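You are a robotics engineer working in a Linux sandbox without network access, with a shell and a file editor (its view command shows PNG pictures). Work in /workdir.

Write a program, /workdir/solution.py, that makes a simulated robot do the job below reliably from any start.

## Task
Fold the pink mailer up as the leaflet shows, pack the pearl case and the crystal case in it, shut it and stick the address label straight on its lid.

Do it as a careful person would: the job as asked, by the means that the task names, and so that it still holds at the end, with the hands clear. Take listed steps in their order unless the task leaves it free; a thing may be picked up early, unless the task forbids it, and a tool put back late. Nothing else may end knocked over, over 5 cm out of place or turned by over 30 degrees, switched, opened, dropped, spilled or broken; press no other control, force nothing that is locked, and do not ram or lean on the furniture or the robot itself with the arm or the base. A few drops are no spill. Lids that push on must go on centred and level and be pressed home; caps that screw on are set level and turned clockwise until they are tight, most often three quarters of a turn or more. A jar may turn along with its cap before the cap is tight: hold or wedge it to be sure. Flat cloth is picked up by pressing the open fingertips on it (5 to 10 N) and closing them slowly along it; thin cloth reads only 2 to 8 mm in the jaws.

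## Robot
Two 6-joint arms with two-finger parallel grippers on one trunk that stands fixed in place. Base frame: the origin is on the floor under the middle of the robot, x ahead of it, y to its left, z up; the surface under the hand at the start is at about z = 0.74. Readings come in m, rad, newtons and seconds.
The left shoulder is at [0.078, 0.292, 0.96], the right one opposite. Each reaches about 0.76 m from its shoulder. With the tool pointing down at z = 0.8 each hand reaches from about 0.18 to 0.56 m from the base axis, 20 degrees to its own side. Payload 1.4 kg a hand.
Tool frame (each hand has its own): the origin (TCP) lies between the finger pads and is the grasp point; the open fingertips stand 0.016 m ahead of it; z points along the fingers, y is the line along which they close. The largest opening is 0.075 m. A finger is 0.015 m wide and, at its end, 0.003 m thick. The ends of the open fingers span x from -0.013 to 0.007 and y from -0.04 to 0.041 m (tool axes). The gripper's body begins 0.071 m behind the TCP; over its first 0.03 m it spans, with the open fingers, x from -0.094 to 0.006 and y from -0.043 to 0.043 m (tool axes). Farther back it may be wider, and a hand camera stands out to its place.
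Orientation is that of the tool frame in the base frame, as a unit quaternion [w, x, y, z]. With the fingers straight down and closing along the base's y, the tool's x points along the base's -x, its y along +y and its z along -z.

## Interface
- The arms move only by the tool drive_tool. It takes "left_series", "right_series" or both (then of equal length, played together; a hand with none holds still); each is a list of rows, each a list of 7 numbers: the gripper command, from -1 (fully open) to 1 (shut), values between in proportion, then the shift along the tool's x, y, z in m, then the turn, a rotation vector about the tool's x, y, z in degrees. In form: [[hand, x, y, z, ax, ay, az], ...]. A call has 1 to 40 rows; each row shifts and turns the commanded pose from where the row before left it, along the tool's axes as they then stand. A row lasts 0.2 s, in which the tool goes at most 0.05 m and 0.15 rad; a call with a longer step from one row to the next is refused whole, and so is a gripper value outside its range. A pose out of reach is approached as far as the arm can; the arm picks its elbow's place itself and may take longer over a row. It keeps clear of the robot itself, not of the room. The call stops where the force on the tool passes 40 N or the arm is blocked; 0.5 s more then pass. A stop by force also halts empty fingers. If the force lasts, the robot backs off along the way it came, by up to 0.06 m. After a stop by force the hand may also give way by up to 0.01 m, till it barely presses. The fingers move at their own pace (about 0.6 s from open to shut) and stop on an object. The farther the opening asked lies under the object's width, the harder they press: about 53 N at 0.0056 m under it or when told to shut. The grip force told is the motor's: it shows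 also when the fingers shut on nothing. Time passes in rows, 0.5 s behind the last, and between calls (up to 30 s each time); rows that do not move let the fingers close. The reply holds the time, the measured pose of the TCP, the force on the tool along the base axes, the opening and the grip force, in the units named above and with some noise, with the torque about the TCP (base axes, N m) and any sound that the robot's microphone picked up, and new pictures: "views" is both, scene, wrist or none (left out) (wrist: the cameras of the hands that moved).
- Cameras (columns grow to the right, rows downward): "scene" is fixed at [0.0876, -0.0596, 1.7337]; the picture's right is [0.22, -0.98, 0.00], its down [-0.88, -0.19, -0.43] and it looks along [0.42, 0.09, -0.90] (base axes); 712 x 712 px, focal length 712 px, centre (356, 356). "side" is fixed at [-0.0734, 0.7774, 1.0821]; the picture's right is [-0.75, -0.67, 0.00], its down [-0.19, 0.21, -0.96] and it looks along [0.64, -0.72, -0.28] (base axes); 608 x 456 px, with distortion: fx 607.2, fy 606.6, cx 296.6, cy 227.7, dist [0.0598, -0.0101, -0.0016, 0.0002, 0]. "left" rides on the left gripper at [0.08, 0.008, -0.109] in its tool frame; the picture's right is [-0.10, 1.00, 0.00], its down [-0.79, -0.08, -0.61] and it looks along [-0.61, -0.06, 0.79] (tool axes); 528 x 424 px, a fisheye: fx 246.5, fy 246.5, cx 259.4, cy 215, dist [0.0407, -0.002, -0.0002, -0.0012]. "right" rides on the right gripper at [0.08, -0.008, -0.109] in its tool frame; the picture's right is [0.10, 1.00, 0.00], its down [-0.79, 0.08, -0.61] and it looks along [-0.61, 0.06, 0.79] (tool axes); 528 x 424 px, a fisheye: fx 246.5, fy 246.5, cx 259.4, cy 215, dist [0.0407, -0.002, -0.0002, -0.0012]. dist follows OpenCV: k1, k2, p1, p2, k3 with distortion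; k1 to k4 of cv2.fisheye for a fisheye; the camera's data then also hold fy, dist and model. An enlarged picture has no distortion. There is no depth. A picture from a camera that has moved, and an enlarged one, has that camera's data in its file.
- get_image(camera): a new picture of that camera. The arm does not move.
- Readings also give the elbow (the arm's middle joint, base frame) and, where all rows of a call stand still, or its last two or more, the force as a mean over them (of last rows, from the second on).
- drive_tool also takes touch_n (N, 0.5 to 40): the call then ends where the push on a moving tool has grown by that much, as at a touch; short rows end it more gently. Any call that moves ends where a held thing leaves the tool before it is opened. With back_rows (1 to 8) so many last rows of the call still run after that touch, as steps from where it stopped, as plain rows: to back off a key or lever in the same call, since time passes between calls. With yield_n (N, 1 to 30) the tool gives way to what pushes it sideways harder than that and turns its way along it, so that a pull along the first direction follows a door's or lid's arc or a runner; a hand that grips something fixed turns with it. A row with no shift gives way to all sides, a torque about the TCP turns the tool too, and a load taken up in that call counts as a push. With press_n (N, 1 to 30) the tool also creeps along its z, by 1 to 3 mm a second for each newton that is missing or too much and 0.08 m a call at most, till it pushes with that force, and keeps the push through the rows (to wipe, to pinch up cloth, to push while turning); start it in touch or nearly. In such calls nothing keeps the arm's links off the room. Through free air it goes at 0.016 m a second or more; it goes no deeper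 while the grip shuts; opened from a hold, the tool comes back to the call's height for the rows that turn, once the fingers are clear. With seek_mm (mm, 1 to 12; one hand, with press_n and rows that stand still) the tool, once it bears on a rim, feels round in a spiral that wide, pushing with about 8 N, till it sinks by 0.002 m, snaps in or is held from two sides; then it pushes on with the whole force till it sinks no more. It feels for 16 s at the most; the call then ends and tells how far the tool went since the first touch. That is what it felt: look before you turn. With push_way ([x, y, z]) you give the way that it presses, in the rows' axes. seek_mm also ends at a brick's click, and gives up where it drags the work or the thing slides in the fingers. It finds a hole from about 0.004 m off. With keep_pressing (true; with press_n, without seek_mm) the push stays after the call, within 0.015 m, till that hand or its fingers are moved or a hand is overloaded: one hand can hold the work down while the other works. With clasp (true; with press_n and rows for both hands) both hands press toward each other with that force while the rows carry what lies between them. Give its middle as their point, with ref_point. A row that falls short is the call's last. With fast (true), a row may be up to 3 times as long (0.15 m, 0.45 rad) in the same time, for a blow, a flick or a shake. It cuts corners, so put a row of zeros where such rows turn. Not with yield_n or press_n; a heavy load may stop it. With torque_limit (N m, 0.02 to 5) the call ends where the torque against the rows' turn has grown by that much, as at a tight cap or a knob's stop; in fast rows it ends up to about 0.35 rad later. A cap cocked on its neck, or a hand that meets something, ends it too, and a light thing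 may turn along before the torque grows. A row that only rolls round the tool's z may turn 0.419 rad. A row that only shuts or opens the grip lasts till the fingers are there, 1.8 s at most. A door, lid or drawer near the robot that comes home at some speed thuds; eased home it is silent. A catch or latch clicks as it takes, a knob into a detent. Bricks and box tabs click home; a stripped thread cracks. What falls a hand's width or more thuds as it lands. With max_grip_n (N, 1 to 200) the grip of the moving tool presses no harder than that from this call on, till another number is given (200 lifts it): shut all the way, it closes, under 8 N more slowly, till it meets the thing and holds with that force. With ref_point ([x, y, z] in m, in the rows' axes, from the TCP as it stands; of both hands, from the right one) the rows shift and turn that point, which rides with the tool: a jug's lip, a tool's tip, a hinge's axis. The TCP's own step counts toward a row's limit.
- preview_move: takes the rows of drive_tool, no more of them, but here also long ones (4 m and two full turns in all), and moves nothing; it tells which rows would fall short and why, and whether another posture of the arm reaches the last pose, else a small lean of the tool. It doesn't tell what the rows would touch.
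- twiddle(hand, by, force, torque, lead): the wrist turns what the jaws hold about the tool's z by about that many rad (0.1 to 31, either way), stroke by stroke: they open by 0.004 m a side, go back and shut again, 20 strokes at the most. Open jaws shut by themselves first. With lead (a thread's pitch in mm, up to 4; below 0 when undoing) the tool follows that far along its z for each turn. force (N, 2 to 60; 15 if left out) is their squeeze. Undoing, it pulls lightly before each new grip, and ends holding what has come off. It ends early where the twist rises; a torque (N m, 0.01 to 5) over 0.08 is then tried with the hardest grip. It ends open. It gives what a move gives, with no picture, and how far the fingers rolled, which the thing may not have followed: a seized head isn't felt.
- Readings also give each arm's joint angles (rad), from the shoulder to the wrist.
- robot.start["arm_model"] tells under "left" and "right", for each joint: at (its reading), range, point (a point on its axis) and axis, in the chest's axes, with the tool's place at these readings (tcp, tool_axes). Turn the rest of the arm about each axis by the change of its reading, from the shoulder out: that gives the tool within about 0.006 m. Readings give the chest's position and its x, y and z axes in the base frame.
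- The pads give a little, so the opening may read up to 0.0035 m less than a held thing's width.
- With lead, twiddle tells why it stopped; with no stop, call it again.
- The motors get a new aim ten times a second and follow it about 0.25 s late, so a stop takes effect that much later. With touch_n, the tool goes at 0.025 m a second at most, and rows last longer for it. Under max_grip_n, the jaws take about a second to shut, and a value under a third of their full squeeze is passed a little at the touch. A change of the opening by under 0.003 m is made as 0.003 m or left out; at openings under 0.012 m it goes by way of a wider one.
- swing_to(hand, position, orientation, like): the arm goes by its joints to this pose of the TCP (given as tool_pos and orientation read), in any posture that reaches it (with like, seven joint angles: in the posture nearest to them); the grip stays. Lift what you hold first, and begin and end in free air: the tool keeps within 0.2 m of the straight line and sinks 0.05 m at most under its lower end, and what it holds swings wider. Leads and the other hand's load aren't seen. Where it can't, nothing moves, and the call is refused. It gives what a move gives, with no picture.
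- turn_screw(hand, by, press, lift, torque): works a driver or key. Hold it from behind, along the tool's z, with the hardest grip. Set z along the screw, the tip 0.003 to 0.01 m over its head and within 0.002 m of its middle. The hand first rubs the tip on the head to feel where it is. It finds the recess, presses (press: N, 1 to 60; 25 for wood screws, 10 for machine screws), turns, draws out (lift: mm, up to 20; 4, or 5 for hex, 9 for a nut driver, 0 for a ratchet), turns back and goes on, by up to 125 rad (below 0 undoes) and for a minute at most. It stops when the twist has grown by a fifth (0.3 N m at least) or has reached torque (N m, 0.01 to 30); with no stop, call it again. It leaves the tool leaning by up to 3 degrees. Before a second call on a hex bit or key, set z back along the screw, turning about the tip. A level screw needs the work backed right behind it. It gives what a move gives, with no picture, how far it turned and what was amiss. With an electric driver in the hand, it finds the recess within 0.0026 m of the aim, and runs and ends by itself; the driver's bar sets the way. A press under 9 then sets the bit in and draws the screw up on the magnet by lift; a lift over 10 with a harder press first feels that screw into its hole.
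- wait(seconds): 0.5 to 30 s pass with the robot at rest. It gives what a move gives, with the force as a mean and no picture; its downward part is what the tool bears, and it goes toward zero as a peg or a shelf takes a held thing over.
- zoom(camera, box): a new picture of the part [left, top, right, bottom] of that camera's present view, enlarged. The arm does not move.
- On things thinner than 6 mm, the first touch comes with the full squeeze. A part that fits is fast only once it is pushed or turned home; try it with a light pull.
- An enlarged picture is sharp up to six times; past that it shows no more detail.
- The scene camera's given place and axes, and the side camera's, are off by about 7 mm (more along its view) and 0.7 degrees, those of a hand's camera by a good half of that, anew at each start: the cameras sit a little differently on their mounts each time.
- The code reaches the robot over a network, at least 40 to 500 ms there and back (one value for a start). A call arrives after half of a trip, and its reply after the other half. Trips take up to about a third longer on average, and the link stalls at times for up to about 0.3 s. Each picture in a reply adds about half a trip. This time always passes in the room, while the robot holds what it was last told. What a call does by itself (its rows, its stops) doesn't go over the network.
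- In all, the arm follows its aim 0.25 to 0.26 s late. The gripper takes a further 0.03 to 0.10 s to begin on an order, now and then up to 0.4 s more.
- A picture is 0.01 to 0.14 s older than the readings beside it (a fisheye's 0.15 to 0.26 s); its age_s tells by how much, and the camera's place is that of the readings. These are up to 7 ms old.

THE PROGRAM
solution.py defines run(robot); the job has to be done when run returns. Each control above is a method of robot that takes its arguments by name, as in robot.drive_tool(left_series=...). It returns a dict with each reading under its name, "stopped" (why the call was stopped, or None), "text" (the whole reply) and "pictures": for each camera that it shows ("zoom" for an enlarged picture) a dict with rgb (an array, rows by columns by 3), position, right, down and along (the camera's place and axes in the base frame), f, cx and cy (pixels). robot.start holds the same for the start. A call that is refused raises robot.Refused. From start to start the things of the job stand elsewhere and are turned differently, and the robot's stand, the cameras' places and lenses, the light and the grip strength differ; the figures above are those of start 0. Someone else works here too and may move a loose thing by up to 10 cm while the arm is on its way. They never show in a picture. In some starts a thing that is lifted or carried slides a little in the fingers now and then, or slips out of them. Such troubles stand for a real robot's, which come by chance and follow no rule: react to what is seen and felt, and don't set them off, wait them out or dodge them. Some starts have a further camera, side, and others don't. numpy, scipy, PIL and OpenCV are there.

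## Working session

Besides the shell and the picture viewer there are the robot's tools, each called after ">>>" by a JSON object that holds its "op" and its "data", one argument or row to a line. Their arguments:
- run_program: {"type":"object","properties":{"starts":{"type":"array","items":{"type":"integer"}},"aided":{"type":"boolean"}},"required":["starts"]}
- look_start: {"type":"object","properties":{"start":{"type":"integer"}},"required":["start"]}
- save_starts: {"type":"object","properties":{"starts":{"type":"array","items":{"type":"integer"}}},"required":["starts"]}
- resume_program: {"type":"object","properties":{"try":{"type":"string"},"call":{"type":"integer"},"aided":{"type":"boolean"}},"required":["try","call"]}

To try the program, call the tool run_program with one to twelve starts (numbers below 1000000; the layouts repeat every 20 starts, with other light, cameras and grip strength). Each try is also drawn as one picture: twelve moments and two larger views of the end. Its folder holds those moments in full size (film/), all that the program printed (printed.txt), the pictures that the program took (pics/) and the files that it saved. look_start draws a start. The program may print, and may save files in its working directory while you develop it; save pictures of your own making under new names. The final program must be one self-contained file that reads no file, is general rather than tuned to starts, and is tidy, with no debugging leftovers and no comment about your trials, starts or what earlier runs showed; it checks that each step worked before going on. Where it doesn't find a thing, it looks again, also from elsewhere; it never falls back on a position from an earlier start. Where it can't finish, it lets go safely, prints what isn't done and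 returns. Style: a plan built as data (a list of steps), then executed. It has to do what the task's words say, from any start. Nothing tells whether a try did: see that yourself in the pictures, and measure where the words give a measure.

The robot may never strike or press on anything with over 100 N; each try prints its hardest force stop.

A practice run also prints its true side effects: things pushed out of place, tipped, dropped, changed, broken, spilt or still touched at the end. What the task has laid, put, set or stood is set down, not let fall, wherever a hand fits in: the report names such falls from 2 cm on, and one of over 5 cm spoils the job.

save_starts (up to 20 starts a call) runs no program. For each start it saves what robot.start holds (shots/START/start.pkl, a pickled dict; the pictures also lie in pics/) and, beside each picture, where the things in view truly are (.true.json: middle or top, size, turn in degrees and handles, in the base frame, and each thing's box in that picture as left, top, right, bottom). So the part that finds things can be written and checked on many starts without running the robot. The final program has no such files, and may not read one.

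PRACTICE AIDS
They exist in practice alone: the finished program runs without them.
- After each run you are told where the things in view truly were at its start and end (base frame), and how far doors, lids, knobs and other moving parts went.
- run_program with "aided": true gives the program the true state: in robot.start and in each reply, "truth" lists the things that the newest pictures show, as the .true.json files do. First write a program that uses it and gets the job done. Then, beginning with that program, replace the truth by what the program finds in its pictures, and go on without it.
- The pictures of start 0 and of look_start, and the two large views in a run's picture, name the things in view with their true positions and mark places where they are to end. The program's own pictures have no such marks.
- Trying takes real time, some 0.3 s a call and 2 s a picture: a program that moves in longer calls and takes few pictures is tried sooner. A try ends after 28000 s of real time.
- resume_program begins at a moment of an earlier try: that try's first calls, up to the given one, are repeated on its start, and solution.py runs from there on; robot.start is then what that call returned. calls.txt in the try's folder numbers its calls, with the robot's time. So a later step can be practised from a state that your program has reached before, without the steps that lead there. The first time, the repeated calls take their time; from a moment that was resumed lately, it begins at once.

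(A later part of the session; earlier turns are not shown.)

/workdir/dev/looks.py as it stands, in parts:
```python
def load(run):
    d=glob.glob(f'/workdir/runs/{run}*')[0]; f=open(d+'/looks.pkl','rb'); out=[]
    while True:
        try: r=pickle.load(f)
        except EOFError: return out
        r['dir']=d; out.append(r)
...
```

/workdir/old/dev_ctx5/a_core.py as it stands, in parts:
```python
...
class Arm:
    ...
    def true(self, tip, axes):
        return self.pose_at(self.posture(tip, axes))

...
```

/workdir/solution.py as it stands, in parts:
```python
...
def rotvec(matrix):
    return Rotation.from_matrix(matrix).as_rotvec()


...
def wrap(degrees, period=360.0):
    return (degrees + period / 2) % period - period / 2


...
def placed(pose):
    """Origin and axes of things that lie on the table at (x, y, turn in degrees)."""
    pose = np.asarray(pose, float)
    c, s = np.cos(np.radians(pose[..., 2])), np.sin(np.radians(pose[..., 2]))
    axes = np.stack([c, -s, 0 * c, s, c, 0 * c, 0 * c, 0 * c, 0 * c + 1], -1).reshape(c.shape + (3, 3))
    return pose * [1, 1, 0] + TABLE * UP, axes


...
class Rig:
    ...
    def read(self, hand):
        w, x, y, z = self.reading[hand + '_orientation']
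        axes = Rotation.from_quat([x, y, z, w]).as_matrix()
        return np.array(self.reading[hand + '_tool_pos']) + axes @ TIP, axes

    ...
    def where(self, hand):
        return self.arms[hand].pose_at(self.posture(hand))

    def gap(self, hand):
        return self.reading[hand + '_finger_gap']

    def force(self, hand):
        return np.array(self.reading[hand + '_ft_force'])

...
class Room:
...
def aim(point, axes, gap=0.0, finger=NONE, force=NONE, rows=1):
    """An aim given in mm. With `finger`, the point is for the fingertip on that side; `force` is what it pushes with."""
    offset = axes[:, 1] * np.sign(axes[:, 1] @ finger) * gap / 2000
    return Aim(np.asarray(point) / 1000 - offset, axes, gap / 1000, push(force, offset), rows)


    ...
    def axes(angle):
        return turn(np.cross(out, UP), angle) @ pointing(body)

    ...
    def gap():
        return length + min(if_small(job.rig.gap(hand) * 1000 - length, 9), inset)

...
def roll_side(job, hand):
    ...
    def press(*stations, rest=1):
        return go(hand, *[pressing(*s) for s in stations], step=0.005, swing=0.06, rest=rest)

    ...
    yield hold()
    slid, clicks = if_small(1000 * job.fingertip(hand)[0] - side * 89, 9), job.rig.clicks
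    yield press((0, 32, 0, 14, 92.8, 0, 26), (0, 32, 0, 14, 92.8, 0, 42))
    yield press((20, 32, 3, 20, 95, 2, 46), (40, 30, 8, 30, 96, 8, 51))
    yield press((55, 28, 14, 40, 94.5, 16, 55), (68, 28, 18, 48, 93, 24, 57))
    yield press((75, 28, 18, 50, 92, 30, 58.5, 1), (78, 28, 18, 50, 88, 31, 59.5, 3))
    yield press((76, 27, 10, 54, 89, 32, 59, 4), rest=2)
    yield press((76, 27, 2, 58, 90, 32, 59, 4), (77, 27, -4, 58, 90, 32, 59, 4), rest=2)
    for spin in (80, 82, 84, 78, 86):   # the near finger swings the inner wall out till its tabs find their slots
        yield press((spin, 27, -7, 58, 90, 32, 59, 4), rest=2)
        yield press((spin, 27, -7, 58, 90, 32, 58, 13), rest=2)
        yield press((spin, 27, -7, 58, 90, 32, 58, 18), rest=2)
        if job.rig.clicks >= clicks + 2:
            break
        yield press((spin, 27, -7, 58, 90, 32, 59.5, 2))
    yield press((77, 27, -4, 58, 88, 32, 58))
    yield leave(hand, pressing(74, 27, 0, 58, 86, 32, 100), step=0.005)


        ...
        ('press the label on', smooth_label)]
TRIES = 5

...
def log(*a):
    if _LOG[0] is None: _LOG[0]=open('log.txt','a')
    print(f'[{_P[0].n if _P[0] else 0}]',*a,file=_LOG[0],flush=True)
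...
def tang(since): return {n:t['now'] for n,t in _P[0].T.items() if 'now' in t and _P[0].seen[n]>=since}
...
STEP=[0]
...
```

```bash
cd /workdir/dev; ./sm 067 | cut -c1-1500; W=170 ./lg 067_start20 | sed -n '/=== step 13/,/TROUBLE/p' | head -70
```

```text
067_start20 ddd #8 d T[234:front 8] d #13 T[417:left outer 50] L[490:d96,18,55 q0.25] L[495:d69,-2,-20 q0.27] L[500:d22,-1,-6 q0.44] L[505:d22,2,-5 q0.43] L[510:d8,-3,0 q0.33] T[510:mailer is not to be seen] L[516:d91,-3,6 q0.26] L[521:d64,-2,-16 q0.30] L[526:d10,-1,-1 q0.34] L[531:d22,-1,-5 q0.43] L[536:d4,-14,3 q0.37] T[536:mailer is not to be seen] L[542:d87,-4,7 q0.31] L[547:d72,-4,-19 q0.28] L[552:d2,-14,2 q0.32] L[557:d22,-1,-5 q0.43] L[562:d4,-14,3 q0.37] T[562:mailer is not to be seen] L[568:d90,-3,7 q0.24] L[573:d74,-5,-19 q0.29] L[578:d1,-13,2 q0.33] L[583:d22,-1,-5 q0.44] L[588:d4,-14,4 q0.37] T[588:mailer is not to be seen] {GIVEN UP} [588 calls]
067_start23 #2 d d d d L[115:d-13,32,-35 q0.89] d #4 d T[190:left back ear 4] dd #8 T[300:front 4] #9 d d d d d d d d d d d d d d d d T[497:there is no room to work on mailer] d d d d d d d d d d d d d d d d T[677:there is no room to work on mailer] d d d d d d d d d T[796:front 18] d ![804:row 8 (left hand): force on tool passed its limit at 40 N (r] T[804:a hand was stopped: stopped in row 8 (left hand): force on t] #13 ![913:right hand out of reach, approached as far as arm can: row 1] T[913:a hand was stopped: it fell short] ![914:left hand out of reach, approached as far as arm can: row 1 ] L[923:d-5,4,-1 q0.44] L[928:d-4,6,-1 q0.42] L[933:d19,-14,-1 q0.32] L[938:d-5,4,-1 q0.42] L[943:d57,-36,4 q0.31] T[943:mailer is not to be seen] L[949:d-5,4,-1 q0.41] L[954:d-4,6,-1 q0.42] L[959:d18,-15,-1 q0.34] L[964:d-5,4,-1 q0.44] L[969:d57,-36,4 q0.31] T[969:mailer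 is not to be seen] L[975:d-5,4,-1 q0.43] L[980:d-4,5,-1 q0.43] L[985:d18,-15,-1 q0.34] L[990:d-4,5,-1 q0.44] L[995:d57,-36,4 q0.31] T[995:mailer is not to be seen] L[1001:d-5,4,-1 q0.42] L[1006:d-4,6,-1 q0.43] L[1011:d18,-15,-1 q0.34] L[1016:d-5,4,-1 q0.44] L[1021:d57,-36,4 q0.29] T[1021:mailer is not to be seen] {GIVEN UP} [1021 calls]
067_start25 d #7 Sp d d #9 d d ![277:"right hand out of reach, approached as far as arm can: row ] T[277:a hand was stopped: it fell short] ![280:"right hand out of reach, approached as far as arm can: row ] ![281:right hand out of reach, approached as far as arm can: row 1] T[281:a hand was held up on its way: it fell short] d d #13 clickclick #14 clickclick #21 {pinch Pinch(hand='right', side=1, tilt=35, roll=0)} gR[699:4.9,-4.6,0.0 q0.86] ![706:row 3 (right hand): force on tool passed its limit at 40 N (] T[706:a hand was stopped: stopped in row 3 (right hand): force on ] {pinch Pinch(hand='right', side=1, tilt=35, roll=0)} gR[721:5.1,-4.8,0.0 q0.86] {note left on feeder 0.0} #22 {in label 18,2,-0.1 e1,3,-0.2 q0.89} #23 {in label 18,2,-0.1 e1,3,-0.2 q0.89} d {in label 18,2,-0.1 e0,3,0.3 q0.86} {END OK} [781 calls]
067_start26 dd #4 T[192:left back ear 5] dd #13 clickclick #15 Sc gL[507:5.5,-0.6,0.0 q0.82] #19 L[650:d-0,-9,0 q0.59] T[650:tuck 150] L[654:d0,9,0 q0.65] #20 L[683:d-1,-0,0 q0.62] T[683:lid -11] L[687:d-0,-1,-0 q0.69] T[716:lid -12] #21 {pinch Pinch(hand='right', side=1, tilt=35, roll=0)} {note left on feeder 0.04} #22 gL[776:-5.7,-1.6,0.0 q0.77] {in label 22,0,-0.1 e1,2,1.1 q0.86} #23 {in label 22,-0,-0.2 e2,2,1.1 q0.85} d {in label 21,-0,-0.2 e2,1,1.5 q0.85} {END OK} [815 calls]
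067_start27 #2 Sp T[89:pearl case is not in fingers] Sp Sc d T[176:left inner 0] d d #4 d T[265:left back ear 5] ddd #8 d d T[408:front 0] T[430:front 0] T[452:front 0] d T[485:front 0] T[507:front 0] {GIVEN UP} [507 calls]
067_start29 dd #4 ![132:row 12 (left hand): force on tool passed its limit at 40 N (] T[132:a hand was stopped: stopped in row 12 (left hand): force on ] dddd #10 Sc #13 clickclick #14 clickclick #16 Sp #21 {at label n4 e-2,-1,-0.6 q0.69} {pinch Pinch(hand='right', side=-1, tilt=35, roll=0)} d gR[676:-5.1,-3.2,0.0 q0.86] {note left on feeder 0.02} #22 {in label 21,0,0.0 e-4,-3,-0.2 q0.95} #23 {in label 21,1,-0.0 e-4,-3,-0.2 q0.95} {in label 21,1,-0.0 e-4,-3,-0.2 q0.95} {END OK} [726 calls]
[354] === step 13 lock the left side wall cpu 48
[356]   gR 0.6,0.1,0.0 q0.87
[359]     . r L -45,-53,25 e -2,-3,0 F 0.4,0.6,5.2 g2 | R 89,60,29 e -1,0,-0 F 0.5,-1.2,0.0 g26  | box -7,5,1 2 t0 
[360]     . r L -45,-53,25 e -2,-3,0 F 0.4,0.7,5.6 g2 | R 88,60,29 e -1,0,0 F -0.5,-0.7,0.7 g2  | box -7,5,1 1 t0 
[361]     . r L -45,-53,25 e -2,-2,0 F -0.2,0.2,5.9 g2 | R 89,31,21 e -0,-0,-0 F 0.2,-1.2,7.1 g2  | box -7,5,1 2 t0 b=91
[362]     . r L -45,-53,25 e -2,-2,0 F -0.3,-0.5,5.6 g2 | R 89,29,20 e -0,-2,-1 F -1.0,-0.7,6.6 g2  | box -7,5,1 2 t0 
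[363]     . l L -43,-58,95 e -1,-2,-0 F -0.0,-0.9,-0.4 g24 | R 89,29,20 e -0,-2,-1 F -0.7,-0.3,7.7 g2 apart 20 | box -7,5,1 2 t0 
[365]     . r R 99,33,20 e 0,-0,-1 F 1.2,-2.9,10.2 g2  | box -7,6,2 2 t0 rbe=63 rfe=80
[368]   look 376,-2,-89 d1,-1,0 e-6,-8,-1.5 q0.88 b=91 rfe=93/80 rbe=65
[370]   gL 0.7,-1.5,0.0 q0.77
[371]     . l R 98,32,20 e 0,-0,-1 F -0.3,-1.7,7.9 g2 | L -211,-3,8 e -1,-3,1 F -0.2,0.4,0.9 g0  | box -8,6,2 1 t0 
[372]     . l R 98,32,20 e -0,-0,-1 F -0.7,-1.5,7.9 g2 | L -93,-1,61 e 1,-1,3 F -0.2,0.3,-0.9 g53  | box -8,6,2 1 t0 li=59 lo=80 lt=11
[373]     . l R 98,32,20 e -0,-0,-1 F -0.0,-1.6,8.3 g2 | L -79,-1,51 e 2,-1,5 F -1.0,-0.3,2.8 g44  | box -8,6,1 1 t0 li=71 lo=90 lw=-2
[374]     . l R 99,32,20 e 1,0,-1 F 1.0,-1.8,8.9 g2 | L -79,2,33 e 0,2,3 F -1.1,-0.8,2.1 g33  | box -7,7,1 1 t0 li=122
[375]     . l R 99,32,20 e 1,0,-1 F 1.0,-1.0,7.8 g2 | L -81,0,29 e 0,0,2 F -0.4,-0.6,0.3 g23  | box -6,6,1 2 t0 lfe=90 li=140 lt=10
[376]   !! ['stopped in row 4 (left hand): the held thing left the tool; the commanded pose is now the measured one']
[377]     . l R 100,31,20 e 1,-1,-1 F -1.5,2.7,5.7 g2 | L -84,0,28 e 2,0,0 F 0.7,-0.9,1.4 g15  | box -5,5,1 2 t0 lbe=90 li=132 lt=32
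[378]     . l R 100,31,20 e 1,-1,-1 F 0.4,-0.1,6.0 g2 | L -85,1,27 e 3,1,1 F 0.9,-0.8,0.6 g12  | box -5,5,1 2 t0 li=129 lt=41
[380]     . l R 100,31,20 e 1,-1,-1 F -0.5,0.9,6.1 g2 | L -84,-1,40 e 0,-1,-2 F 0.0,0.9,-2.1 g14  | box -5,5,2 2 t1 li=122
[381]     . l R 100,31,20 e 1,-1,-1 F -0.7,1.1,6.1 g2 | L -84,-1,47 e -2,-0,-1 F 0.7,1.1,-1.0 g30  | box -5,5,2 2 t0 li=117 lo=89 lt=37
[382]     . l R 100,31,20 e 1,-1,-1 F 0.0,1.1,7.6 g2 | L -81,3,50 e -2,-1,0 F 0.6,0.1,1.4 g48  | box -6,6,2 1 t0 li=111 lo=90 lt=41
[383]     . l R 100,31,20 e 2,-1,-1 F -1.3,0.6,8.7 g2 | L -82,6,48 e -4,-3,-2 F -2.2,0.1,3.6 g51  | box -7,8,1 0 t0 li=116 lt=43
[384]     . l R 100,31,20 e 2,-1,-1 F -0.7,0.8,7.6 g2 | L -82,7,47 e -4,-2,-2 F -0.2,-1.9,6.2 g54  | box -7,8,1 0 t0 
[385]     . l R 100,31,20 e 2,-1,-1 F -0.2,-0.6,10.1 g2 | L -83,6,44 e -0,-1,-1 F -0.2,0.5,2.7 g58  | box -7,9,1 0 t0 li=126 lt=48
[386]     . l R 100,31,20 e 2,-1,-1 F 0.6,0.3,8.4 g2 | L -83,7,44 e 2,0,-1 F -0.8,-0.4,2.4 g59 apart 27 | box -7,9,1 0 t0 lt=53
[387]     . l R 100,31,20 e 2,-1,-1 F -0.5,1.3,7.5 g2 | L -86,6,40 e -1,-1,-4 F 2.2,-1.5,15.8 g59 apart 27 | box -7,9,1 0 t0 li=113 lt=67
[388]     . l R 100,31,20 e 2,-1,-1 F -1.2,2.0,6.7 g2 | L -88,4,38 e -3,-3,-7 F 2.3,-1.2,24.0 g59 apart 27 | box -7,9,1 -1 t0 li=109 lt=71
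[389]     . l R 100,31,20 e 2,-1,-1 F 0.5,-0.4,8.4 g2 | L -83,8,45 e 2,2,-1 F 0.0,0.4,1.4 g58 apart 27 | box -7,9,1 -1 t0 li=112 lt=66
[390]     . l R 100,31,20 e 2,-1,-1 F -1.0,0.9,8.6 g2 | L -84,7,44 e 2,1,-2 F 2.6,1.6,4.3 g58 apart 28 | box -7,9,1 -1 t0 lt=67
[391]     . l R 100,31,20 e 2,-1,-1 F -1.2,0.0,6.6 g2 | L -85,5,40 e 1,-1,-5 F 2.2,-1.8,17.3 g59 apart 28 | box -7,9,1 -1 t0 li=109 lt=71 rbe=62
[392]     . l R 100,31,20 e 2,-1,-1 F -1.9,1.4,7.6 g2 | L -87,3,38 e -1,-3,-7 F 1.0,-2.8,23.2 g59 apart 28 | box -7,9,1 -1 t0 
[393]     . l R 100,31,20 e 2,-1,-1 F 0.8,-2.1,11.0 g2 | L -83,8,44 e 2,2,-2 F 0.8,-0.8,1.3 g58 apart 28 | box -7,9,1 -1 t0 
[394]     . l R 100,31,20 e 2,-1,-1 F 0.1,-1.1,9.0 g2 | L -83,7,43 e 4,1,-2 F 2.0,0.9,3.9 g58 apart 29 | box -7,9,1 -1 t0 
[395]     . l R 100,31,20 e 2,-2,-1 F -1.2,0.4,7.9 g2 | L -85,5,40 e 2,-1,-5 F 3.4,-0.0,18.4 g59 apart 29 | box -7,9,1 -1 t0 
[396]     . l R 100,31,20 e 2,-2,-1 F 1.0,-0.9,8.0 g2 | L -87,3,38 e -0,-3,-7 F 2.0,-1.9,23.1 g59 apart 29 | box -7,9,1 -1 t0 
[397]     . l R 100,31,20 e 2,-2,-1 F -0.0,-0.5,9.1 g2 | L -83,9,44 e 4,2,-2 F 1.6,0.3,1.7 g58 apart 29 | box -8,10,1 -1 t0 lt=68
[398]     . l R 100,31,20 e 2,-2,-1 F 0.1,-0.1,7.8 g2 | L -81,8,44 e 2,2,-2 F 0.5,0.2,4.7 g59 apart 27 | box -8,10,1 -1 t0 li=103 lt=66
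[399]     . l R 100,31,20 e 2,-2,-1 F -1.4,1.6,6.4 g2 | L -82,7,40 e 1,-0,-5 F 2.2,-1.0,16.6 g59 apart 27 | box -8,10,1 -1 t0 li=94 lt=76
[400]     . l R 100,31,20 e 2,-2,-1 F -0.5,1.6,6.2 g2 | L -85,5,38 e -1,-2,-7 F 2.9,-2.1,21.8 g59 apart 27 | box -8,9,1 -1 t0 
[401]     . l R 100,31,20 e 2,-2,-1 F 0.8,-1.8,10.1 g2 | L -82,9,44 e 2,2,-2 F 0.5,0.9,1.3 g58 apart 27 | box -8,10,1 -1 t0 li=100 lt=68
[402]     . l R 100,31,20 e 2,-2,-1 F -0.1,-1.1,8.2 g2 | L -83,7,43 e 4,1,-2 F 2.5,0.7,3.8 g59 apart 29 | box -8,10,1 -1 t0 li=110 lt=70
[403]     . l R 100,31,20 e 2,-2,-1 F 0.1,0.3,7.0 g2 | L -85,5,40 e 3,-1,-5 F 3.4,-1.7,18.4 g59 apart 29 | box -8,9,1 -1 t0 
[404]     . l R 100,31,20 e 2,-2,-1 F -0.4,0.1,7.5 g2 | L -87,3,37 e 1,-3,-7 F 2.7,-3.6,23.8 g59 apart 29 | box -8,9,1 -2 t0 li=108 lt=72
[405]     . l R 100,30,20 e 2,-2,-1 F 0.2,-0.7,8.5 g2 | L -84,7,44 e 4,0,-2 F 0.3,-0.2,1.9 g58 apart 29 | box -9,11,1 -3 t0 lt=70 rbe=60
[406]     . l R 100,30,20 e 2,-2,-1 F 0.4,-0.9,8.5 g2 | L -81,8,45 e -1,2,1 F 2.2,1.2,0.9 g58  | box -9,11,1 -3 t0 li=101 lo=89 lt=61
[407]     . l R 100,31,20 e 2,-2,-1 F -0.1,-0.9,8.4 g2 | L -78,7,87 e -2,-0,-0 F -0.1,0.3,-0.1 g58  | box -9,11,1 -3 t0 lfe=86 li=74 lo=52 lt=42
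[410]     . r R 86,31,21 e -0,-0,-0 F 1.0,-1.4,6.5 g2  | box -9,12,1 -2 t0 f=84 rbe=95 rfe=92
[411]     . r R 79,-25,91 e 1,-1,-2 F -0.2,0.4,0.5 g16  | box -9,10,1 -2 t0 b=47 li=70
[417]   look 380,1,-92 d4,3,-3 e-6,-6,-1.2 q0.76 b=48 lfe=93/86 lo=50 lt=40 li=72 rbe=66/94
[417]   TROUBLE the left outer stands at 50 degrees
```

```bash
cd /workdir/dev; W=170 ./lg 067_start25 | sed -n '/=== step 13/,/=== step 15/p' | cut -c1-170 | sed 's/| R [^|]*|/|/; s/    \. //' | head -70; python3 - <<'E'
import json,glob
t=json.load(open(glob.glob('/workdir/shots/0/pics/*scene*.true.json')[0]))
print([x for x in t['things'] if 'now' in x][:2])
E
```

```text
[410] === step 13 lock the left side wall cpu 59
[410]   room [  0.319  -0.002 -96.302] -> [  0.39  -0.04 -90.  ] rating 14
[411] l L -7,11,24 e -2,-5,-1 F -1.3,-1.9,6.7 g2  | box 36,69,1 5 t0 b=28 f=86
[414]   look 383,-41,-91 d-7,-1,-1 e-1,4,0.5 q0.92 
[416]   gR -2.3,1.1,0.0 q0.86
[420] r L -45,-53,24 e -2,-5,-1 F -1.4,-1.0,7.6 g2 | box 4,1,1 -0 t0 
[421] r L -45,-53,24 e -2,-5,-1 F -1.4,-0.5,6.3 g2 | box 4,1,1 -0 t0 
[422] r L -45,-53,23 e -2,-4,-1 F -1.3,-1.1,8.4 g2 | box 4,2,2 1 t1 b=89 rbe=92
[423] r L -45,-52,23 e -2,-4,-1 F -0.7,-0.0,6.4 g2 | box 4,2,2 1 t1 
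[424] l L -43,-62,95 e -1,-3,-0 F 1.0,0.5,-0.6 g24 | box 3,1,2 1 t0 
[426] r R 99,30,19 e 0,-4,-2 F -0.9,0.8,5.1 g2  | box 3,-3,1 3 t0 rbe=66 rfe=73
[429]   look 380,-41,-88 d-3,0,2 e0,3,-0.5 q0.87 b=89 rfe=77/73 rbe=67 ri=30/26
[431]   gL 0.5,-2.1,0.0 q0.77
[432] l R 101,29,19 e 0,-4,-2 F 0.0,0.4,6.7 g2 | L -211,-3,7 e -1,-3,0 F -0.2,0.5,0.7 g0  | box 3,-0,1 -1 t0 
[433] l R 101,29,19 e 0,-4,-2 F 0.6,0.5,7.3 g2 | L -92,-1,61 e 2,-1,3 F -0.3,-1.2,3.1 g53  | box 3,1,1 -1 t0 li=58 lo=81 lt=11
[434] l R 101,29,19 e 0,-4,-2 F -0.1,-0.3,7.3 g2 | L -79,1,53 e 3,1,7 F -2.2,-0.4,2.1 g45  | box 3,1,1 -1 t0 li=66 lo=91
[435] l R 101,29,20 e 1,-4,-1 F -0.1,-1.1,8.4 g2 | L -78,4,34 e 1,4,4 F -0.9,0.2,1.3 g33  | box 4,1,1 -1 t0 li=120
[436] l R 101,29,20 e 1,-4,-1 F 0.5,-0.0,6.5 g2 | L -82,3,30 e 0,3,3 F -0.7,0.1,0.6 g23  | box 5,1,1 -1 t0 lbe=91 lfe=90 li=139 lt=9
[437]   !! ['stopped in row 4 (left hand): the held thing left the tool; the commanded pose is now the measured one']
[438] l R 100,30,19 e -0,-2,-2 F 2.8,-4.6,15.6 g2 | L -85,2,29 e 1,2,1 F -1.3,-0.8,2.4 g14  | box 5,1,1 1 t0 li=133 lt=30
[439] l R 100,31,19 e -0,-2,-2 F 2.4,-4.9,14.9 g2 | L -86,2,28 e 2,2,2 F -0.1,-0.8,2.1 g11  | box 5,1,1 1 t0 li=129 lt=43
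[441] l R 100,31,19 e -1,-2,-2 F 0.5,-2.3,9.3 g2 | L -85,-2,40 e -0,-2,-2 F 1.0,-0.2,-1.4 g14  | box 4,1,2 1 t1 lbe=90 li=123 lt=40
[442] l R 100,31,19 e -1,-2,-2 F 1.0,-2.1,9.2 g2 | L -85,-2,46 e -2,-2,-2 F -0.6,0.6,-1.6 g30  | box 4,1,2 1 t0 li=118 lo=89 lt=37
[443] l R 100,31,19 e -1,-2,-2 F 0.2,-0.8,7.4 g2 | L -83,3,49 e -3,-1,-1 F 0.1,0.1,0.0 g48  | box 3,3,1 0 t0 li=108 lt=43
[444] l R 100,31,19 e -0,-2,-2 F 0.2,-1.1,8.9 g2 | L -82,5,47 e -4,-4,-4 F -1.4,-1.0,4.4 g51  | box 3,4,1 -1 t0 li=110 lt=50
[445] l R 100,31,19 e -0,-2,-2 F 0.9,-2.1,8.1 g2 | L -82,5,46 e -3,-4,-3 F -0.7,-1.4,4.3 g54  | box 3,4,1 -1 t0 li=112
[446] l R 100,31,19 e -0,-2,-2 F 1.2,-0.8,8.5 g2 | L -85,6,43 e -1,-1,-2 F 1.0,0.6,5.0 g59  | box 3,5,1 -1 t0 li=122 lt=54
[447] l R 100,31,19 e -0,-2,-2 F 1.1,-1.7,10.2 g2 | L -84,6,43 e 1,-1,-2 F 0.1,-1.3,3.9 g59  | box 3,5,1 -1 t0 lt=57
[448]   !! ['heard: click, click']
[448] l R 100,31,19 e -0,-2,-2 F 0.2,-0.5,8.1 g2 | L -85,4,38 e 1,-3,-6 F 0.8,1.4,16.9 g59  | box 3,5,1 -1 t0 li=97 lt=84
[449] l R 100,32,19 e -1,-1,-2 F 0.8,0.8,7.5 g2 | L -87,2,36 e -1,-5,-8 F 1.1,0.4,24.0 g59  | box 3,5,1 -1 t0 
[450] l R 100,32,19 e -1,-1,-2 F 0.6,-1.9,9.4 g2 | L -83,6,44 e -1,-0,-1 F 0.4,-0.7,-1.2 g58  | box 3,5,1 -1 t0 rfe=77
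[451] l R 100,32,19 e -1,-1,-2 F -0.0,-1.2,8.4 g2 | L -76,8,86 e 1,1,-1 F 1.1,0.9,0.3 g58  | box 3,5,1 -1 t0 
[454] r R 87,30,20 e 1,-1,-1 F -0.3,-0.1,4.1 g2  | box 2,4,1 -1 t0 f=88 rbe=98 rfe=98
[455] r R 79,-26,89 e 1,-1,-2 F -0.1,0.6,-1.2 g16  | box 2,4,1 -2 t0 rbe=95 rfe=96
[461]   look 384,-39,-90 d4,2,-1 e-0,4,0.5 q0.84 b=90 lfe=90 lo=90 lt=90/82 li=90/97 rfe=94 rbe=96
[461] === step 14 lock the right side wall cpu 67
[461]   room [  0.384  -0.039 -89.533] -> [  0.42   0.1  -90.  ] rating 14
[463]   gL -1.4,-1.0,0.0 q0.86
[464] l L -41,-53,27 e 1,-0,2 F -1.6,-0.8,1.1 g33  | box 4,0,1 -0 t0 
[465] l L -40,-52,26 e 2,0,1 F -0.4,0.0,0.2 g2  | box 4,0,1 1 t0 
[466] l L -42,-53,25 e 0,-0,-0 F 0.5,-0.0,6.4 g2  | box 4,-1,1 1 t0 
[467] l L -178,-15,25 e 4,-0,0 F 1.2,0.1,7.0 g2  | box -133,37,2 -0 t0 
[468] l L -39,-54,94 e 3,-2,-1 F 0.9,0.4,-0.7 g24  | box 6,-0,1 0 t0 
[474]   look 418,96,-90 d-2,-4,-0 e-2,2,-0.1 q0.83 lt=90/82 li=90/97
[476]   gL 1.9,0.8,0.0 q0.80
[477] l L -75,-1,54 e -1,-1,-4 F -1.2,0.4,11.2 g40  | box 2,2,1 0 t0 
[479]   gR 0.8,-3.1,0.0 q0.77
[480] r L -75,-1,54 e -0,-1,-4 F 0.2,0.9,11.5 g40 | box 2,2,1 0 t0 
[481] r L -75,-1,54 e -0,-1,-4 F 0.6,0.9,10.2 g40 | box 2,2,1 0 t0 ri=62 ro=75 rt=12
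[482] r L -75,-1,54 e -0,-1,-4 F -0.0,1.7,9.1 g40 | box 2,2,1 0 t0 ri=68 ro=91
[483] r L -76,-1,53 e -1,-1,-5 F -0.0,0.9,9.9 g40 | box -0,2,1 0 t0 ri=116 rt=10
[484] r L -76,-1,53 e -1,-1,-5 F 0.0,-0.6,9.9 g40 | box -1,1,1 0 t0 rbe=90 rfe=90 ri=139
[485] r L -76,-1,53 e -1,-1,-5 F 0.4,-0.4,10.2 g40 | box -1,1,1 -1 t0 ri=133 rt=32
[486] r L -76,-1,53 e -1,-1,-5 F 0.8,-0.9,9.7 g40 | box -1,1,1 -1 t0 rt=35
[488] r L -76,-1,53 e -1,-1,-5 F -0.7,-1.0,10.5 g40 | box -1,1,3 -1 t1 ri=124 rt=39
[489] r L -76,-2,52 e -2,-2,-6 F -0.4,1.0,8.9 g40 | box -3,0,1 0 t0 ri=115 ro=88 rt=34
[490] r L -76,-2,52 e -2,-2,-6 F -0.1,1.5,8.3 g40 | box -3,0,1 0 t0 ri=107 ro=90 rt=39
[491] r L -76,-2,52 e -2,-2,-6 F 0.5,0.9,9.0 g40 | box -3,0,1 0 t0 ri=110 rt=45
[492] r L -76,-2,52 e -2,-2,-6 F 0.2,0.2,9.3 g40 | box -3,0,1 0 t0 ri=112 rt=46
[493] r L -76,-2,52 e -2,-2,-6 F 0.9,0.3,8.4 g40 | box -3,0,1 0 t0 ri=123 rt=49
[494] r L -76,-2,52 e -2,-2,-6 F 0.5,0.0,8.8 g40 | box -3,0,1 0 t0 rt=54
[495]   !! ['heard: click, click']
[495] r L -76,-2,52 e -2,-2,-6 F 0.3,0.8,10.0 g40 | box -3,0,1 0 t0 ri=91 rt=90
[496] r L -76,-2,52 e -2,-2,-6 F 0.4,2.0,8.2 g40 | box -3,0,1 0 t0 
[497] r L -76,-2,52 e -2,-2,-6 F -0.1,-0.0,9.1 g40 | box -3,0,1 0 t0 
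[498] r L -76,-2,52 e -2,-2,-6 F 0.9,0.7,9.2 g40 | box -3,0,1 0 t0 
[500] l L -73,1,137 e 2,1,-1 F -0.3,-0.2,-2.0 g40  | box -3,0,1 0 t0 
[505]   look 416,101,-90 d-2,5,-0 e-2,2,-0.4 q0.79 b=89 lt=90/83 li=90/97 rfe=90 rbe=90 ro=90 rt=90 ri=90
[505] === step 15 pack the crystal case cpu 76
[{'name': 'pink mailer right front ear', 'centre': [0.386, -0.09, 0.741], 'handles': [[0.393, -0.107, 0.741]], 'moves': 'turns', 'axis': [-0.99, -0.15, 0.0], 'pivot': [0.381, -0.068, 0.741], 'now': -0.0, 'shut_open': [90.0, 0.0], 'box': [412, 465, 447, 499]}, {'name': 'pink mailer front wall', 'centre': [0.368, 0.02, 0.741], 'moves': 'turns', 'axis': [-0.15, 0.99, 0.0], 'pivot': [0.395, 0.024, 0.741], 'now': 0.0, 'shut_open': [90.0, 0.0], 'box': [286, 455, 414, 500]}]
```

```bash
cd /workdir/dev; cat > x_lock.py <<'E'

_both=both
def both(job,tag=''):
    A=tang(0); s='left' if STEP[0]==13 else 'right'
    if STEP[0] not in (13,14) or A[s+' outer']<80: return _both(job,tag)
    o,a=placed(job.poses['mailer']); m=_P[0].T['mailer']; f=lambda v,n=0:','.join(f'{x:.{n}f}' for x in v)
    p,R=job.rig.where(s)
    log('   .',f"{f(a.T@(p-o)*1000,1)} e {f(a.T@(p-job.rig.aim[s].tip)*1000,1)} r {f(np.degrees(a.T@rotvec(R@job.rig.aim[s].axes.T)),1)} F {f(a.T@job.rig.force(s))} g{job.rig.gap(s)*1000:.0f} box {f(a.T@(np.array(m['centre'])-o)*1000,1)} {wrap(m['yaw']-job.poses['mailer'][2]):.1f}",
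        f"o {A[s+' outer']:.1f} t {A[s+' top']:.1f} i {A[s+' inner']:.1f} sum {A[s+' top']+A[s+' inner']:.1f} ears {A[s+' front ear']:.1f} {A[s+' back ear']:.1f} f {A['front']:.1f} b {A['back']:.1f}")
E
./bld -r 067_start20 13 -s 14 x_lock.py; sed -i 's/^TRIES = 5/TRIES = 1/' ../solution.py
```

```text
resume: try 067_start20 call 354
built 146766
```

>>> {"op": "resume_program", "data": {
  "try": "067_start20",
  "call": 354,
  "aided": true
}}

```text
start 20: the program ran to its end; ended at 879 s after 50 calls; force stops 0; side effects: none; picture: runs/068_start20/film.png
truly, at the start (base frame, m): pink mailer middle [0.447, 0.032, 0.741], turned -81.0 degrees; pearl case middle [0.569, 0.257, 0.748], turned 124.0 degrees; pink mailer inside top [0.451, 0.033, 0.742], turned -81.0 degrees; crystal case middle [0.394, 0.397, 0.748], turned -64.0 degrees; address label middle [0.506, -0.27, 0.815], turned -115.0 degrees; pink mailer right front ear middle [0.387, -0.09, 0.741], turned to -0.0 degrees (shut 90.0, open 0.0); pink mailer front wall middle [0.368, 0.02, 0.741], turned to 0.0 degrees (shut 90.0, open 0.0); pink mailer right outer wall middle [0.465, -0.086, 0.741], turned to -0.0 degrees (shut 90.0, open 0.0); pink mailer right wall top middle [0.469, -0.116, 0.741], turned to 0.0 degrees (shut 90.0, open 0.0); pink mailer right inner wall middle [0.474, -0.145, 0.741], turned to 0.0 degrees (shut 90.0, open 0.0); pink mailer right back ear middle [0.541, -0.067, 0.741], turned to 0.0 degrees (shut 90.0, open 0.0); pink mailer left front ear middle [0.353, 0.131, 0.741], turned to -0.0 degrees (shut 90.0, open 0.0); pink mailer back wall middle [0.525, 0.044, 0.741], turned to -0.0 degrees (shut 90.0, open 0.0); label feeder middle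 [0.544, -0.288, 0.777], turned -115.0 degrees; pink mailer left outer wall middle [0.429, 0.15, 0.741], turned to -0.0 degrees (shut 90.0, open 0.0); pink mailer right lid wing middle [0.619, -0.045, 0.741], turned to 0.0 degrees (shut 90.0, open 0.0)
truly, at the end (base frame, m): pink mailer middle [0.381, 0.005, 0.741], turned -91.0 degrees; pearl case middle [0.569, 0.257, 0.748], turned 124.0 degrees; pink mailer inside top [0.385, 0.005, 0.742], turned -91.0 degrees; crystal case middle [0.394, 0.397, 0.748], turned -64.0 degrees; address label middle [0.506, -0.27, 0.815], turned -115.0 degrees; pink mailer right lid wing middle [0.431, -0.098, 0.848], turned to 0.0 degrees (shut 90.0, open 0.0); pink mailer left lid wing middle [0.436, 0.106, 0.848], turned to -0.6 degrees (shut 90.0, open 0.0); pink mailer right inner wall middle [0.377, -0.172, 0.753], turned to 23.0 degrees (shut 90.0, open 0.0); pink mailer left wall top middle [0.384, 0.095, 0.796], turned to 87.4 degrees (shut 90.0, open 0.0); pink mailer right wall top middle [0.378, -0.144, 0.742], turned to -0.0 degrees (shut 90.0, open 0.0); pink mailer right front ear middle [0.349, -0.088, 0.767], turned to 76.9 degrees (shut 90.0, open 0.0); pink mailer left front ear middle [0.354, 0.095, 0.767], turned to 89.5 degrees (shut 90.0, open 0.0); pink mailer left outer wall middle [0.384, 0.098, 0.769], turned to 89.5 degrees (shut 90.0, open 0.0); pink mailer right outer wall middle [0.379, -0.114, 0.742], turned to 0.5 degrees (shut 90.0, open 0.0); pink mailer left inner wall middle [0.383, 0.091, 0.769], turned to 91.8 degrees (shut 90.0, open 0.0); pink mailer right back ear middle [0.409, -0.083, 0.767], turned to 94.3 degrees (shut 90.0, open 0.0)
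truly, parts that move: pink mailer right front ear turns from 90 (shut) to 0 (open) degrees: -0 at the start, -13.3 to 160.4 on the way, 76.9 at the end; pink mailer front wall turns from 90 (shut) to 0 (open) degrees: 0 at the start, 0 to 142.5 on the way, 88.9 at the end; pink mailer right outer wall turns from 90 (shut) to 0 (open) degrees: -0 at the start, -0.2 to 0.7 on the way, 0.5 at the end; pink mailer right wall top turns from 90 (shut) to 0 (open) degrees: 0 at the start, -2 to 1 on the way, -0 at the end; pink mailer right inner wall turns from 90 (shut) to 0 (open) degrees: 0 at the start, 0 to 52.7 on the way, 23 at the end; pink mailer right back ear turns from 90 (shut) to 0 (open) degrees: 0 at the start, 0 to 158.7 on the way, 94.3 at the end; pink mailer left front ear turns from 90 (shut) to 0 (open) degrees: -0 at the start, -13.3 to 163.3 on the way, 89.5 at the end; pink mailer back wall turns from 90 (shut) to 0 (open) degrees: -0 at the start, -0.2 to 91.4 on the way, 90.9 at the end
```

```bash
cd /workdir/dev; W=170 ./lg 068 | sed 's/| R [^|]*|/|/; s/    \. //' | tail -32; cat ../runs/068*/calls.txt | sed -n '355,365p'
```

```text
[363] l L -43,-59,94 e -1,-3,-1 F 0.8,1.6,-1.2 g24 | box -7,5,1 1 t0 
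[365] r R 101,31,20 e 2,-3,-1 F -1.1,0.0,6.8 g2  | box -7,5,2 1 t0 f=84 rbe=63 rfe=79
[368]   look 375,-2,-90 d-1,-1,-0 e-6,-8,-1.0 q0.88 b=91 rfe=93/79 rbe=62
[370]   gL 0.8,-1.2,0.0 q0.76
[371] l R 99,32,20 e 2,-3,-1 F -0.1,0.1,7.4 g2 | L -210,-3,8 e -0,-3,1 F -0.5,-0.8,0.1 g0  | box -8,6,2 1 t0 li=24
[372]-93.1,-1.6,62.0 e 1.3,-1.6,3.4 r 0.3,-0.9,-0.2 F -1,-1,2 g53 box -8.2,5.9,2.0 2.0 o 80.7 t 11.2 i 56.2 sum 67.4 ears 96.9 94.0 f 84.5 b 91.1
[373]-79.3,-0.2,51.5 e 2.2,-0.2,5.1 r 0.7,-0.6,-0.0 F -1,-1,2 g44 box -8.2,5.9,1.0 1.0 o 90.5 t 12.4 i 69.7 sum 82.1 ears 96.9 94.2 f 84.5 b 91.1
[374]-79.1,2.2,33.7 e -0.1,2.2,3.6 r 1.0,-0.5,0.3 F -1,0,0 g33 box -7.2,5.9,1.0 2.0 o 90.4 t 9.9 i 121.2 sum 131.1 ears 96.9 94.6 f 84.5 b 91.1
[375]-81.1,-0.0,29.2 e 0.6,-0.0,2.1 r 0.3,-0.1,0.2 F -0,0,0 g23 box -5.2,4.9,1.0 3.0 o 90.2 t 8.9 i 139.5 sum 148.4 ears 89.7 93.5 f 84.5 b 91.1
[376]   !! ['stopped in row 4 (left hand): the held thing left the tool; the commanded pose is now the measured one']
[377]-84.9,-0.9,28.2 e 0.6,-0.9,0.7 r 0.0,-0.5,-0.0 F -1,-2,3 g15 box -4.2,3.9,1.0 3.0 o 90.4 t 32.2 i 131.7 sum 163.9 ears 89.9 90.2 f 84.5 b 91.1
[378]-86.1,-0.2,27.9 e 2.4,-0.2,1.9 r -0.0,-0.5,0.1 F -1,0,1 g11 box -5.2,3.9,1.0 3.0 o 90.5 t 42.2 i 128.5 sum 170.7 ears 89.9 90.1 f 84.5 b 91.1
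[380]-85.2,-1.0,40.6 e -0.1,-1.0,-1.4 r -0.4,-0.3,-0.2 F -0,-0,-1 g14 box -5.2,3.9,2.0 3.0 o 89.6 t 40.3 i 122.2 sum 162.5 ears 89.5 89.5 f 84.5 b 91.1
[381]-85.0,-2.1,46.4 e -1.8,-1.7,-1.5 r -0.2,0.5,0.2 F 0,0,1 g30 box -6.2,4.9,2.0 3.0 o 88.8 t 38.0 i 117.2 sum 155.2 ears 89.3 89.4 f 84.5 b 91.1
[382]-82.2,4.1,50.9 e -1.7,-0.3,1.0 r 0.1,0.2,0.4 F 0,-0,0 g48 box -7.2,6.9,2.0 1.0 o 89.9 t 41.1 i 104.8 sum 145.9 ears 89.7 89.7 f 84.5 b 91.1
[383]-81.3,5.8,48.4 e -2.5,-3.6,-1.8 r -0.8,0.5,0.7 F -2,-0,4 g48 box -8.2,7.9,1.0 -0.0 o 90.4 t 48.0 i 108.4 sum 156.4 ears 90.0 90.0 f 84.5 b 91.1
[384]-81.4,6.5,46.7 e -1.6,-2.1,-1.7 r -0.3,0.3,0.1 F -2,-2,6 g55 box -8.2,8.9,1.0 -0.0 o 90.4 t 49.7 i 106.9 sum 156.6 ears 90.0 90.0 f 84.5 b 91.1
[385]-83.5,6.5,44.7 e 0.2,-0.4,-1.1 r -0.0,-0.5,0.2 F -1,0,5 g58 box -8.2,8.9,1.0 -0.0 o 89.8 t 53.5 i 117.0 sum 170.5 ears 89.5 90.0 f 84.5 b 91.1
[386]-84.6,6.3,44.5 e 1.3,-0.2,-1.0 r 0.2,-0.7,0.6 F 1,0,5 g58 box -8.2,8.9,1.0 -0.0 o 90.5 t 55.5 i 122.5 sum 178.0 ears 90.0 90.0 f 84.5 b 91.1
[387]-86.8,4.8,40.2 e -0.9,-1.7,-4.4 r 0.3,-0.3,0.7 F 2,-2,16 g58 box -8.2,8.9,1.0 -0.0 o 89.8 t 71.9 i 106.7 sum 178.6 ears 89.8 89.5 f 84.5 b 91.1
[388]-89.0,2.7,37.7 e -3.1,-3.8,-6.8 r -0.0,-0.0,0.7 F 2,-3,23 g59 box -8.2,8.9,1.0 -0.0 o 89.8 t 71.9 i 106.7 sum 178.6 ears 89.8 89.5 f 84.5 b 91.1
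[389]-84.9,7.0,45.3 e 1.0,0.5,-0.7 r 0.2,-0.4,0.2 F 2,2,1 g58 box -8.2,8.9,1.0 -0.0 o 89.9 t 65.8 i 111.4 sum 177.2 ears 89.7 89.5 f 84.5 b 91.1
[390]-85.1,5.9,43.7 e 1.8,-0.5,-1.8 r -0.2,-0.7,0.6 F 1,-1,5 g58 box -8.2,8.9,1.0 -0.0 o 90.1 t 66.9 i 113.1 sum 180.0 ears 89.6 89.6 f 84.5 b 91.1
[391]   !! ['heard: click, click']
[391]-86.1,4.2,39.2 e 0.8,-2.2,-5.4 r 0.1,-0.6,0.4 F 1,-0,17 g58 box -8.2,8.9,1.0 -0.0 o 89.6 t 88.7 i 91.8 sum 180.5 ears 89.5 89.5 f 84.5 b 91.1
[392]-88.4,2.2,37.3 e -1.5,-4.3,-7.3 r -0.5,-0.2,0.3 F 3,-2,21 g58 box -8.2,8.9,1.0 -0.0 o 89.6 t 88.7 i 91.8 sum 180.5 ears 89.5 89.5 f 84.5 b 91.1
[393]-83.4,6.8,45.3 e -1.7,0.0,0.5 r 0.3,0.7,-0.2 F 0,0,-1 g58 box -8.2,8.9,1.0 -0.0 o 89.5 t 87.4 i 91.8 sum 179.2 ears 89.4 89.5 f 84.5 b 91.1
[394]-77.7,6.6,88.0 e -0.4,-0.6,0.6 r -0.2,0.5,-0.3 F 0,-0,-2 g58 box -8.2,8.9,1.0 -0.0 o 89.5 t 87.4 i 91.8 sum 179.2 ears 89.4 89.5 f 84.5 b 91.1
[397]-250.6,-25.4,200.5 e -0.6,-0.4,0.5 r -0.1,0.2,-0.3 F -0,-1,1 g75 box -8.2,8.9,1.0 -0.0 o 89.5 t 87.4 i 91.8 sum 179.2 ears 89.4 89.5 f 87.7 b 91.2
[398]-250.6,-25.4,200.4 e -0.6,-0.4,0.4 r -0.1,0.2,-0.3 F 0,0,1 g75 box -7.2,5.9,1.0 -1.0 o 89.5 t 87.4 i 91.8 sum 179.2 ears 89.4 89.5 f 88.9 b 90.9
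[404]   look 375,-2,-93 d0,-0,-3 e-6,-7,-1.6 q0.84 b=90 lfe=90 lo=90 lt=90 li=90 rfe=91/77 rbe=96
[404] END OK
355 773.7 s drive_tool
356 774.1 s get_image
357 775.7 s drive_tool
358 777.2 s drive_tool
359 778.6 s drive_tool
360 780.5 s drive_tool
361 784.3 s drive_tool
362 785.4 s drive_tool
363 787.9 s drive_tool
364 794.3 s drive_tool
365 796.6 s drive_tool
```

```bash
cd /workdir/dev; ./bld -r 067_start20 13 -s 14 x_lock.py; python3 - <<'E'
s=open('/workdir/solution.py').read()
s=s.replace('\nTRIES = 5','\nTRIES = 1')
a=s.index("    for spin in (80, 82, 84, 78, 86):"); b=s.index("    yield press((77, 27, -4, 58, 88, 32, 58))")
s=s[:a]+'''    yield press((81, 27, -7, 58, 90, 32, 59, 4), rest=2)
    yield press((85, 27, -7, 58, 90, 32, 59, 4), rest=2)
    for spin, f in ((85,9),(85,13),(85,16),(83,14),(81,14),(79,14),(77,14),(75,14)):
        yield press((spin, 27, -7, 58, 90, 32, 58, f), rest=2)
        if job.rig.clicks >= clicks + 2:
            break
'''+s[b:]
open('/workdir/solution.py','w').write(s)
E
```

```text
resume: try 067_start20 call 354
built 146766
```

>>> {"op": "resume_program", "data": {
  "try": "067_start20",
  "call": 354,
  "aided": true
}}

```text
start 20: the program ran to its end; ended at 884 s after 53 calls; force stops 0; side effects: none; picture: runs/069_start20/film.png
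truly, at the start (base frame, m): pink mailer middle [0.447, 0.032, 0.741], turned -81.0 degrees; pearl case middle [0.569, 0.257, 0.748], turned 124.0 degrees; pink mailer inside top [0.451, 0.033, 0.742], turned -81.0 degrees; crystal case middle [0.394, 0.397, 0.748], turned -64.0 degrees; address label middle [0.506, -0.27, 0.815], turned -115.0 degrees; pink mailer right front ear middle [0.387, -0.09, 0.741], turned to -0.0 degrees (shut 90.0, open 0.0); pink mailer front wall middle [0.368, 0.02, 0.741], turned to 0.0 degrees (shut 90.0, open 0.0); pink mailer right outer wall middle [0.465, -0.086, 0.741], turned to -0.0 degrees (shut 90.0, open 0.0); pink mailer right wall top middle [0.469, -0.116, 0.741], turned to 0.0 degrees (shut 90.0, open 0.0); pink mailer right inner wall middle [0.474, -0.145, 0.741], turned to 0.0 degrees (shut 90.0, open 0.0); pink mailer right back ear middle [0.541, -0.067, 0.741], turned to 0.0 degrees (shut 90.0, open 0.0); pink mailer left front ear middle [0.353, 0.131, 0.741], turned to -0.0 degrees (shut 90.0, open 0.0); pink mailer back wall middle [0.525, 0.044, 0.741], turned to -0.0 degrees (shut 90.0, open 0.0); label feeder middle [0.544, -0.288, 0.777], turned -115.0 degrees; pink mailer left outer wall middle [0.429, 0.15, 0.741], turned to -0.0 degrees (shut 90.0, open 0.0); pink mailer right lid wing middle [0.619, -0.045, 0.741], turned to 0.0 degrees (shut 90.0, open 0.0)
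truly, at the end (base frame, m): pink mailer middle [0.381, 0.007, 0.741], turned -89.0 degrees; pearl case middle [0.569, 0.257, 0.748], turned 124.0 degrees; pink mailer inside top [0.385, 0.007, 0.742], turned -89.0 degrees; crystal case middle [0.394, 0.397, 0.748], turned -64.0 degrees; address label middle [0.506, -0.27, 0.815], turned -115.0 degrees; pink mailer left wall top middle [0.38, 0.133, 0.786], turned to 38.7 degrees (shut 90.0, open 0.0); pink mailer right inner wall middle [0.383, -0.17, 0.753], turned to 23.0 degrees (shut 90.0, open 0.0); pink mailer left inner wall middle [0.38, 0.108, 0.798], turned to 70.6 degrees (shut 90.0, open 0.0); pink mailer right wall top middle [0.382, -0.143, 0.742], turned to -0.0 degrees (shut 90.0, open 0.0); pink mailer left outer wall middle [0.38, 0.116, 0.762], turned to 50.6 degrees (shut 90.0, open 0.0); pink mailer left front ear middle [0.348, 0.097, 0.769], turned to 85.8 degrees (shut 90.0, open 0.0); pink mailer right front ear middle [0.349, -0.081, 0.769], turned to 95.3 degrees (shut 90.0, open 0.0); pink mailer right lid wing middle [0.507, -0.094, 0.819], turned to 0.0 degrees (shut 90.0, open 0.0); pink mailer right outer wall middle [0.382, -0.113, 0.742], turned to 0.7 degrees (shut 90.0, open 0.0); pink mailer right back ear middle [0.435, -0.08, 0.776], turned to 94.4 degrees (shut 90.0, open 0.0); pink mailer left lid wing middle [0.505, 0.11, 0.819], turned to -1.4 degrees (shut 90.0, open 0.0)
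truly, parts that move: pink mailer right front ear turns from 90 (shut) to 0 (open) degrees: -0 at the start, -0 to 95.4 on the way, 95.3 at the end; pink mailer front wall turns from 90 (shut) to 0 (open) degrees: 0 at the start, 0 to 86.4 on the way, 84.4 at the end; pink mailer right outer wall turns from 90 (shut) to 0 (open) degrees: -0 at the start, -0 to 1.3 on the way, 0.7 at the end; pink mailer right wall top turns from 90 (shut) to 0 (open) degrees: 0 at the start, 0 to 0 on the way, -0 at the end; pink mailer right inner wall turns from 90 (shut) to 0 (open) degrees: 0 at the start, 0 to 23 on the way, 23 at the end; pink mailer right back ear turns from 90 (shut) to 0 (open) degrees: 0 at the start, 0 to 95.7 on the way, 94.4 at the end; pink mailer left front ear turns from 90 (shut) to 0 (open) degrees: -0 at the start, -0 to 96.9 on the way, 85.8 at the end; pink mailer back wall turns from 90 (shut) to 0 (open) degrees: -0 at the start, -0 to 91.5 on the way, 47.1 at the end
```

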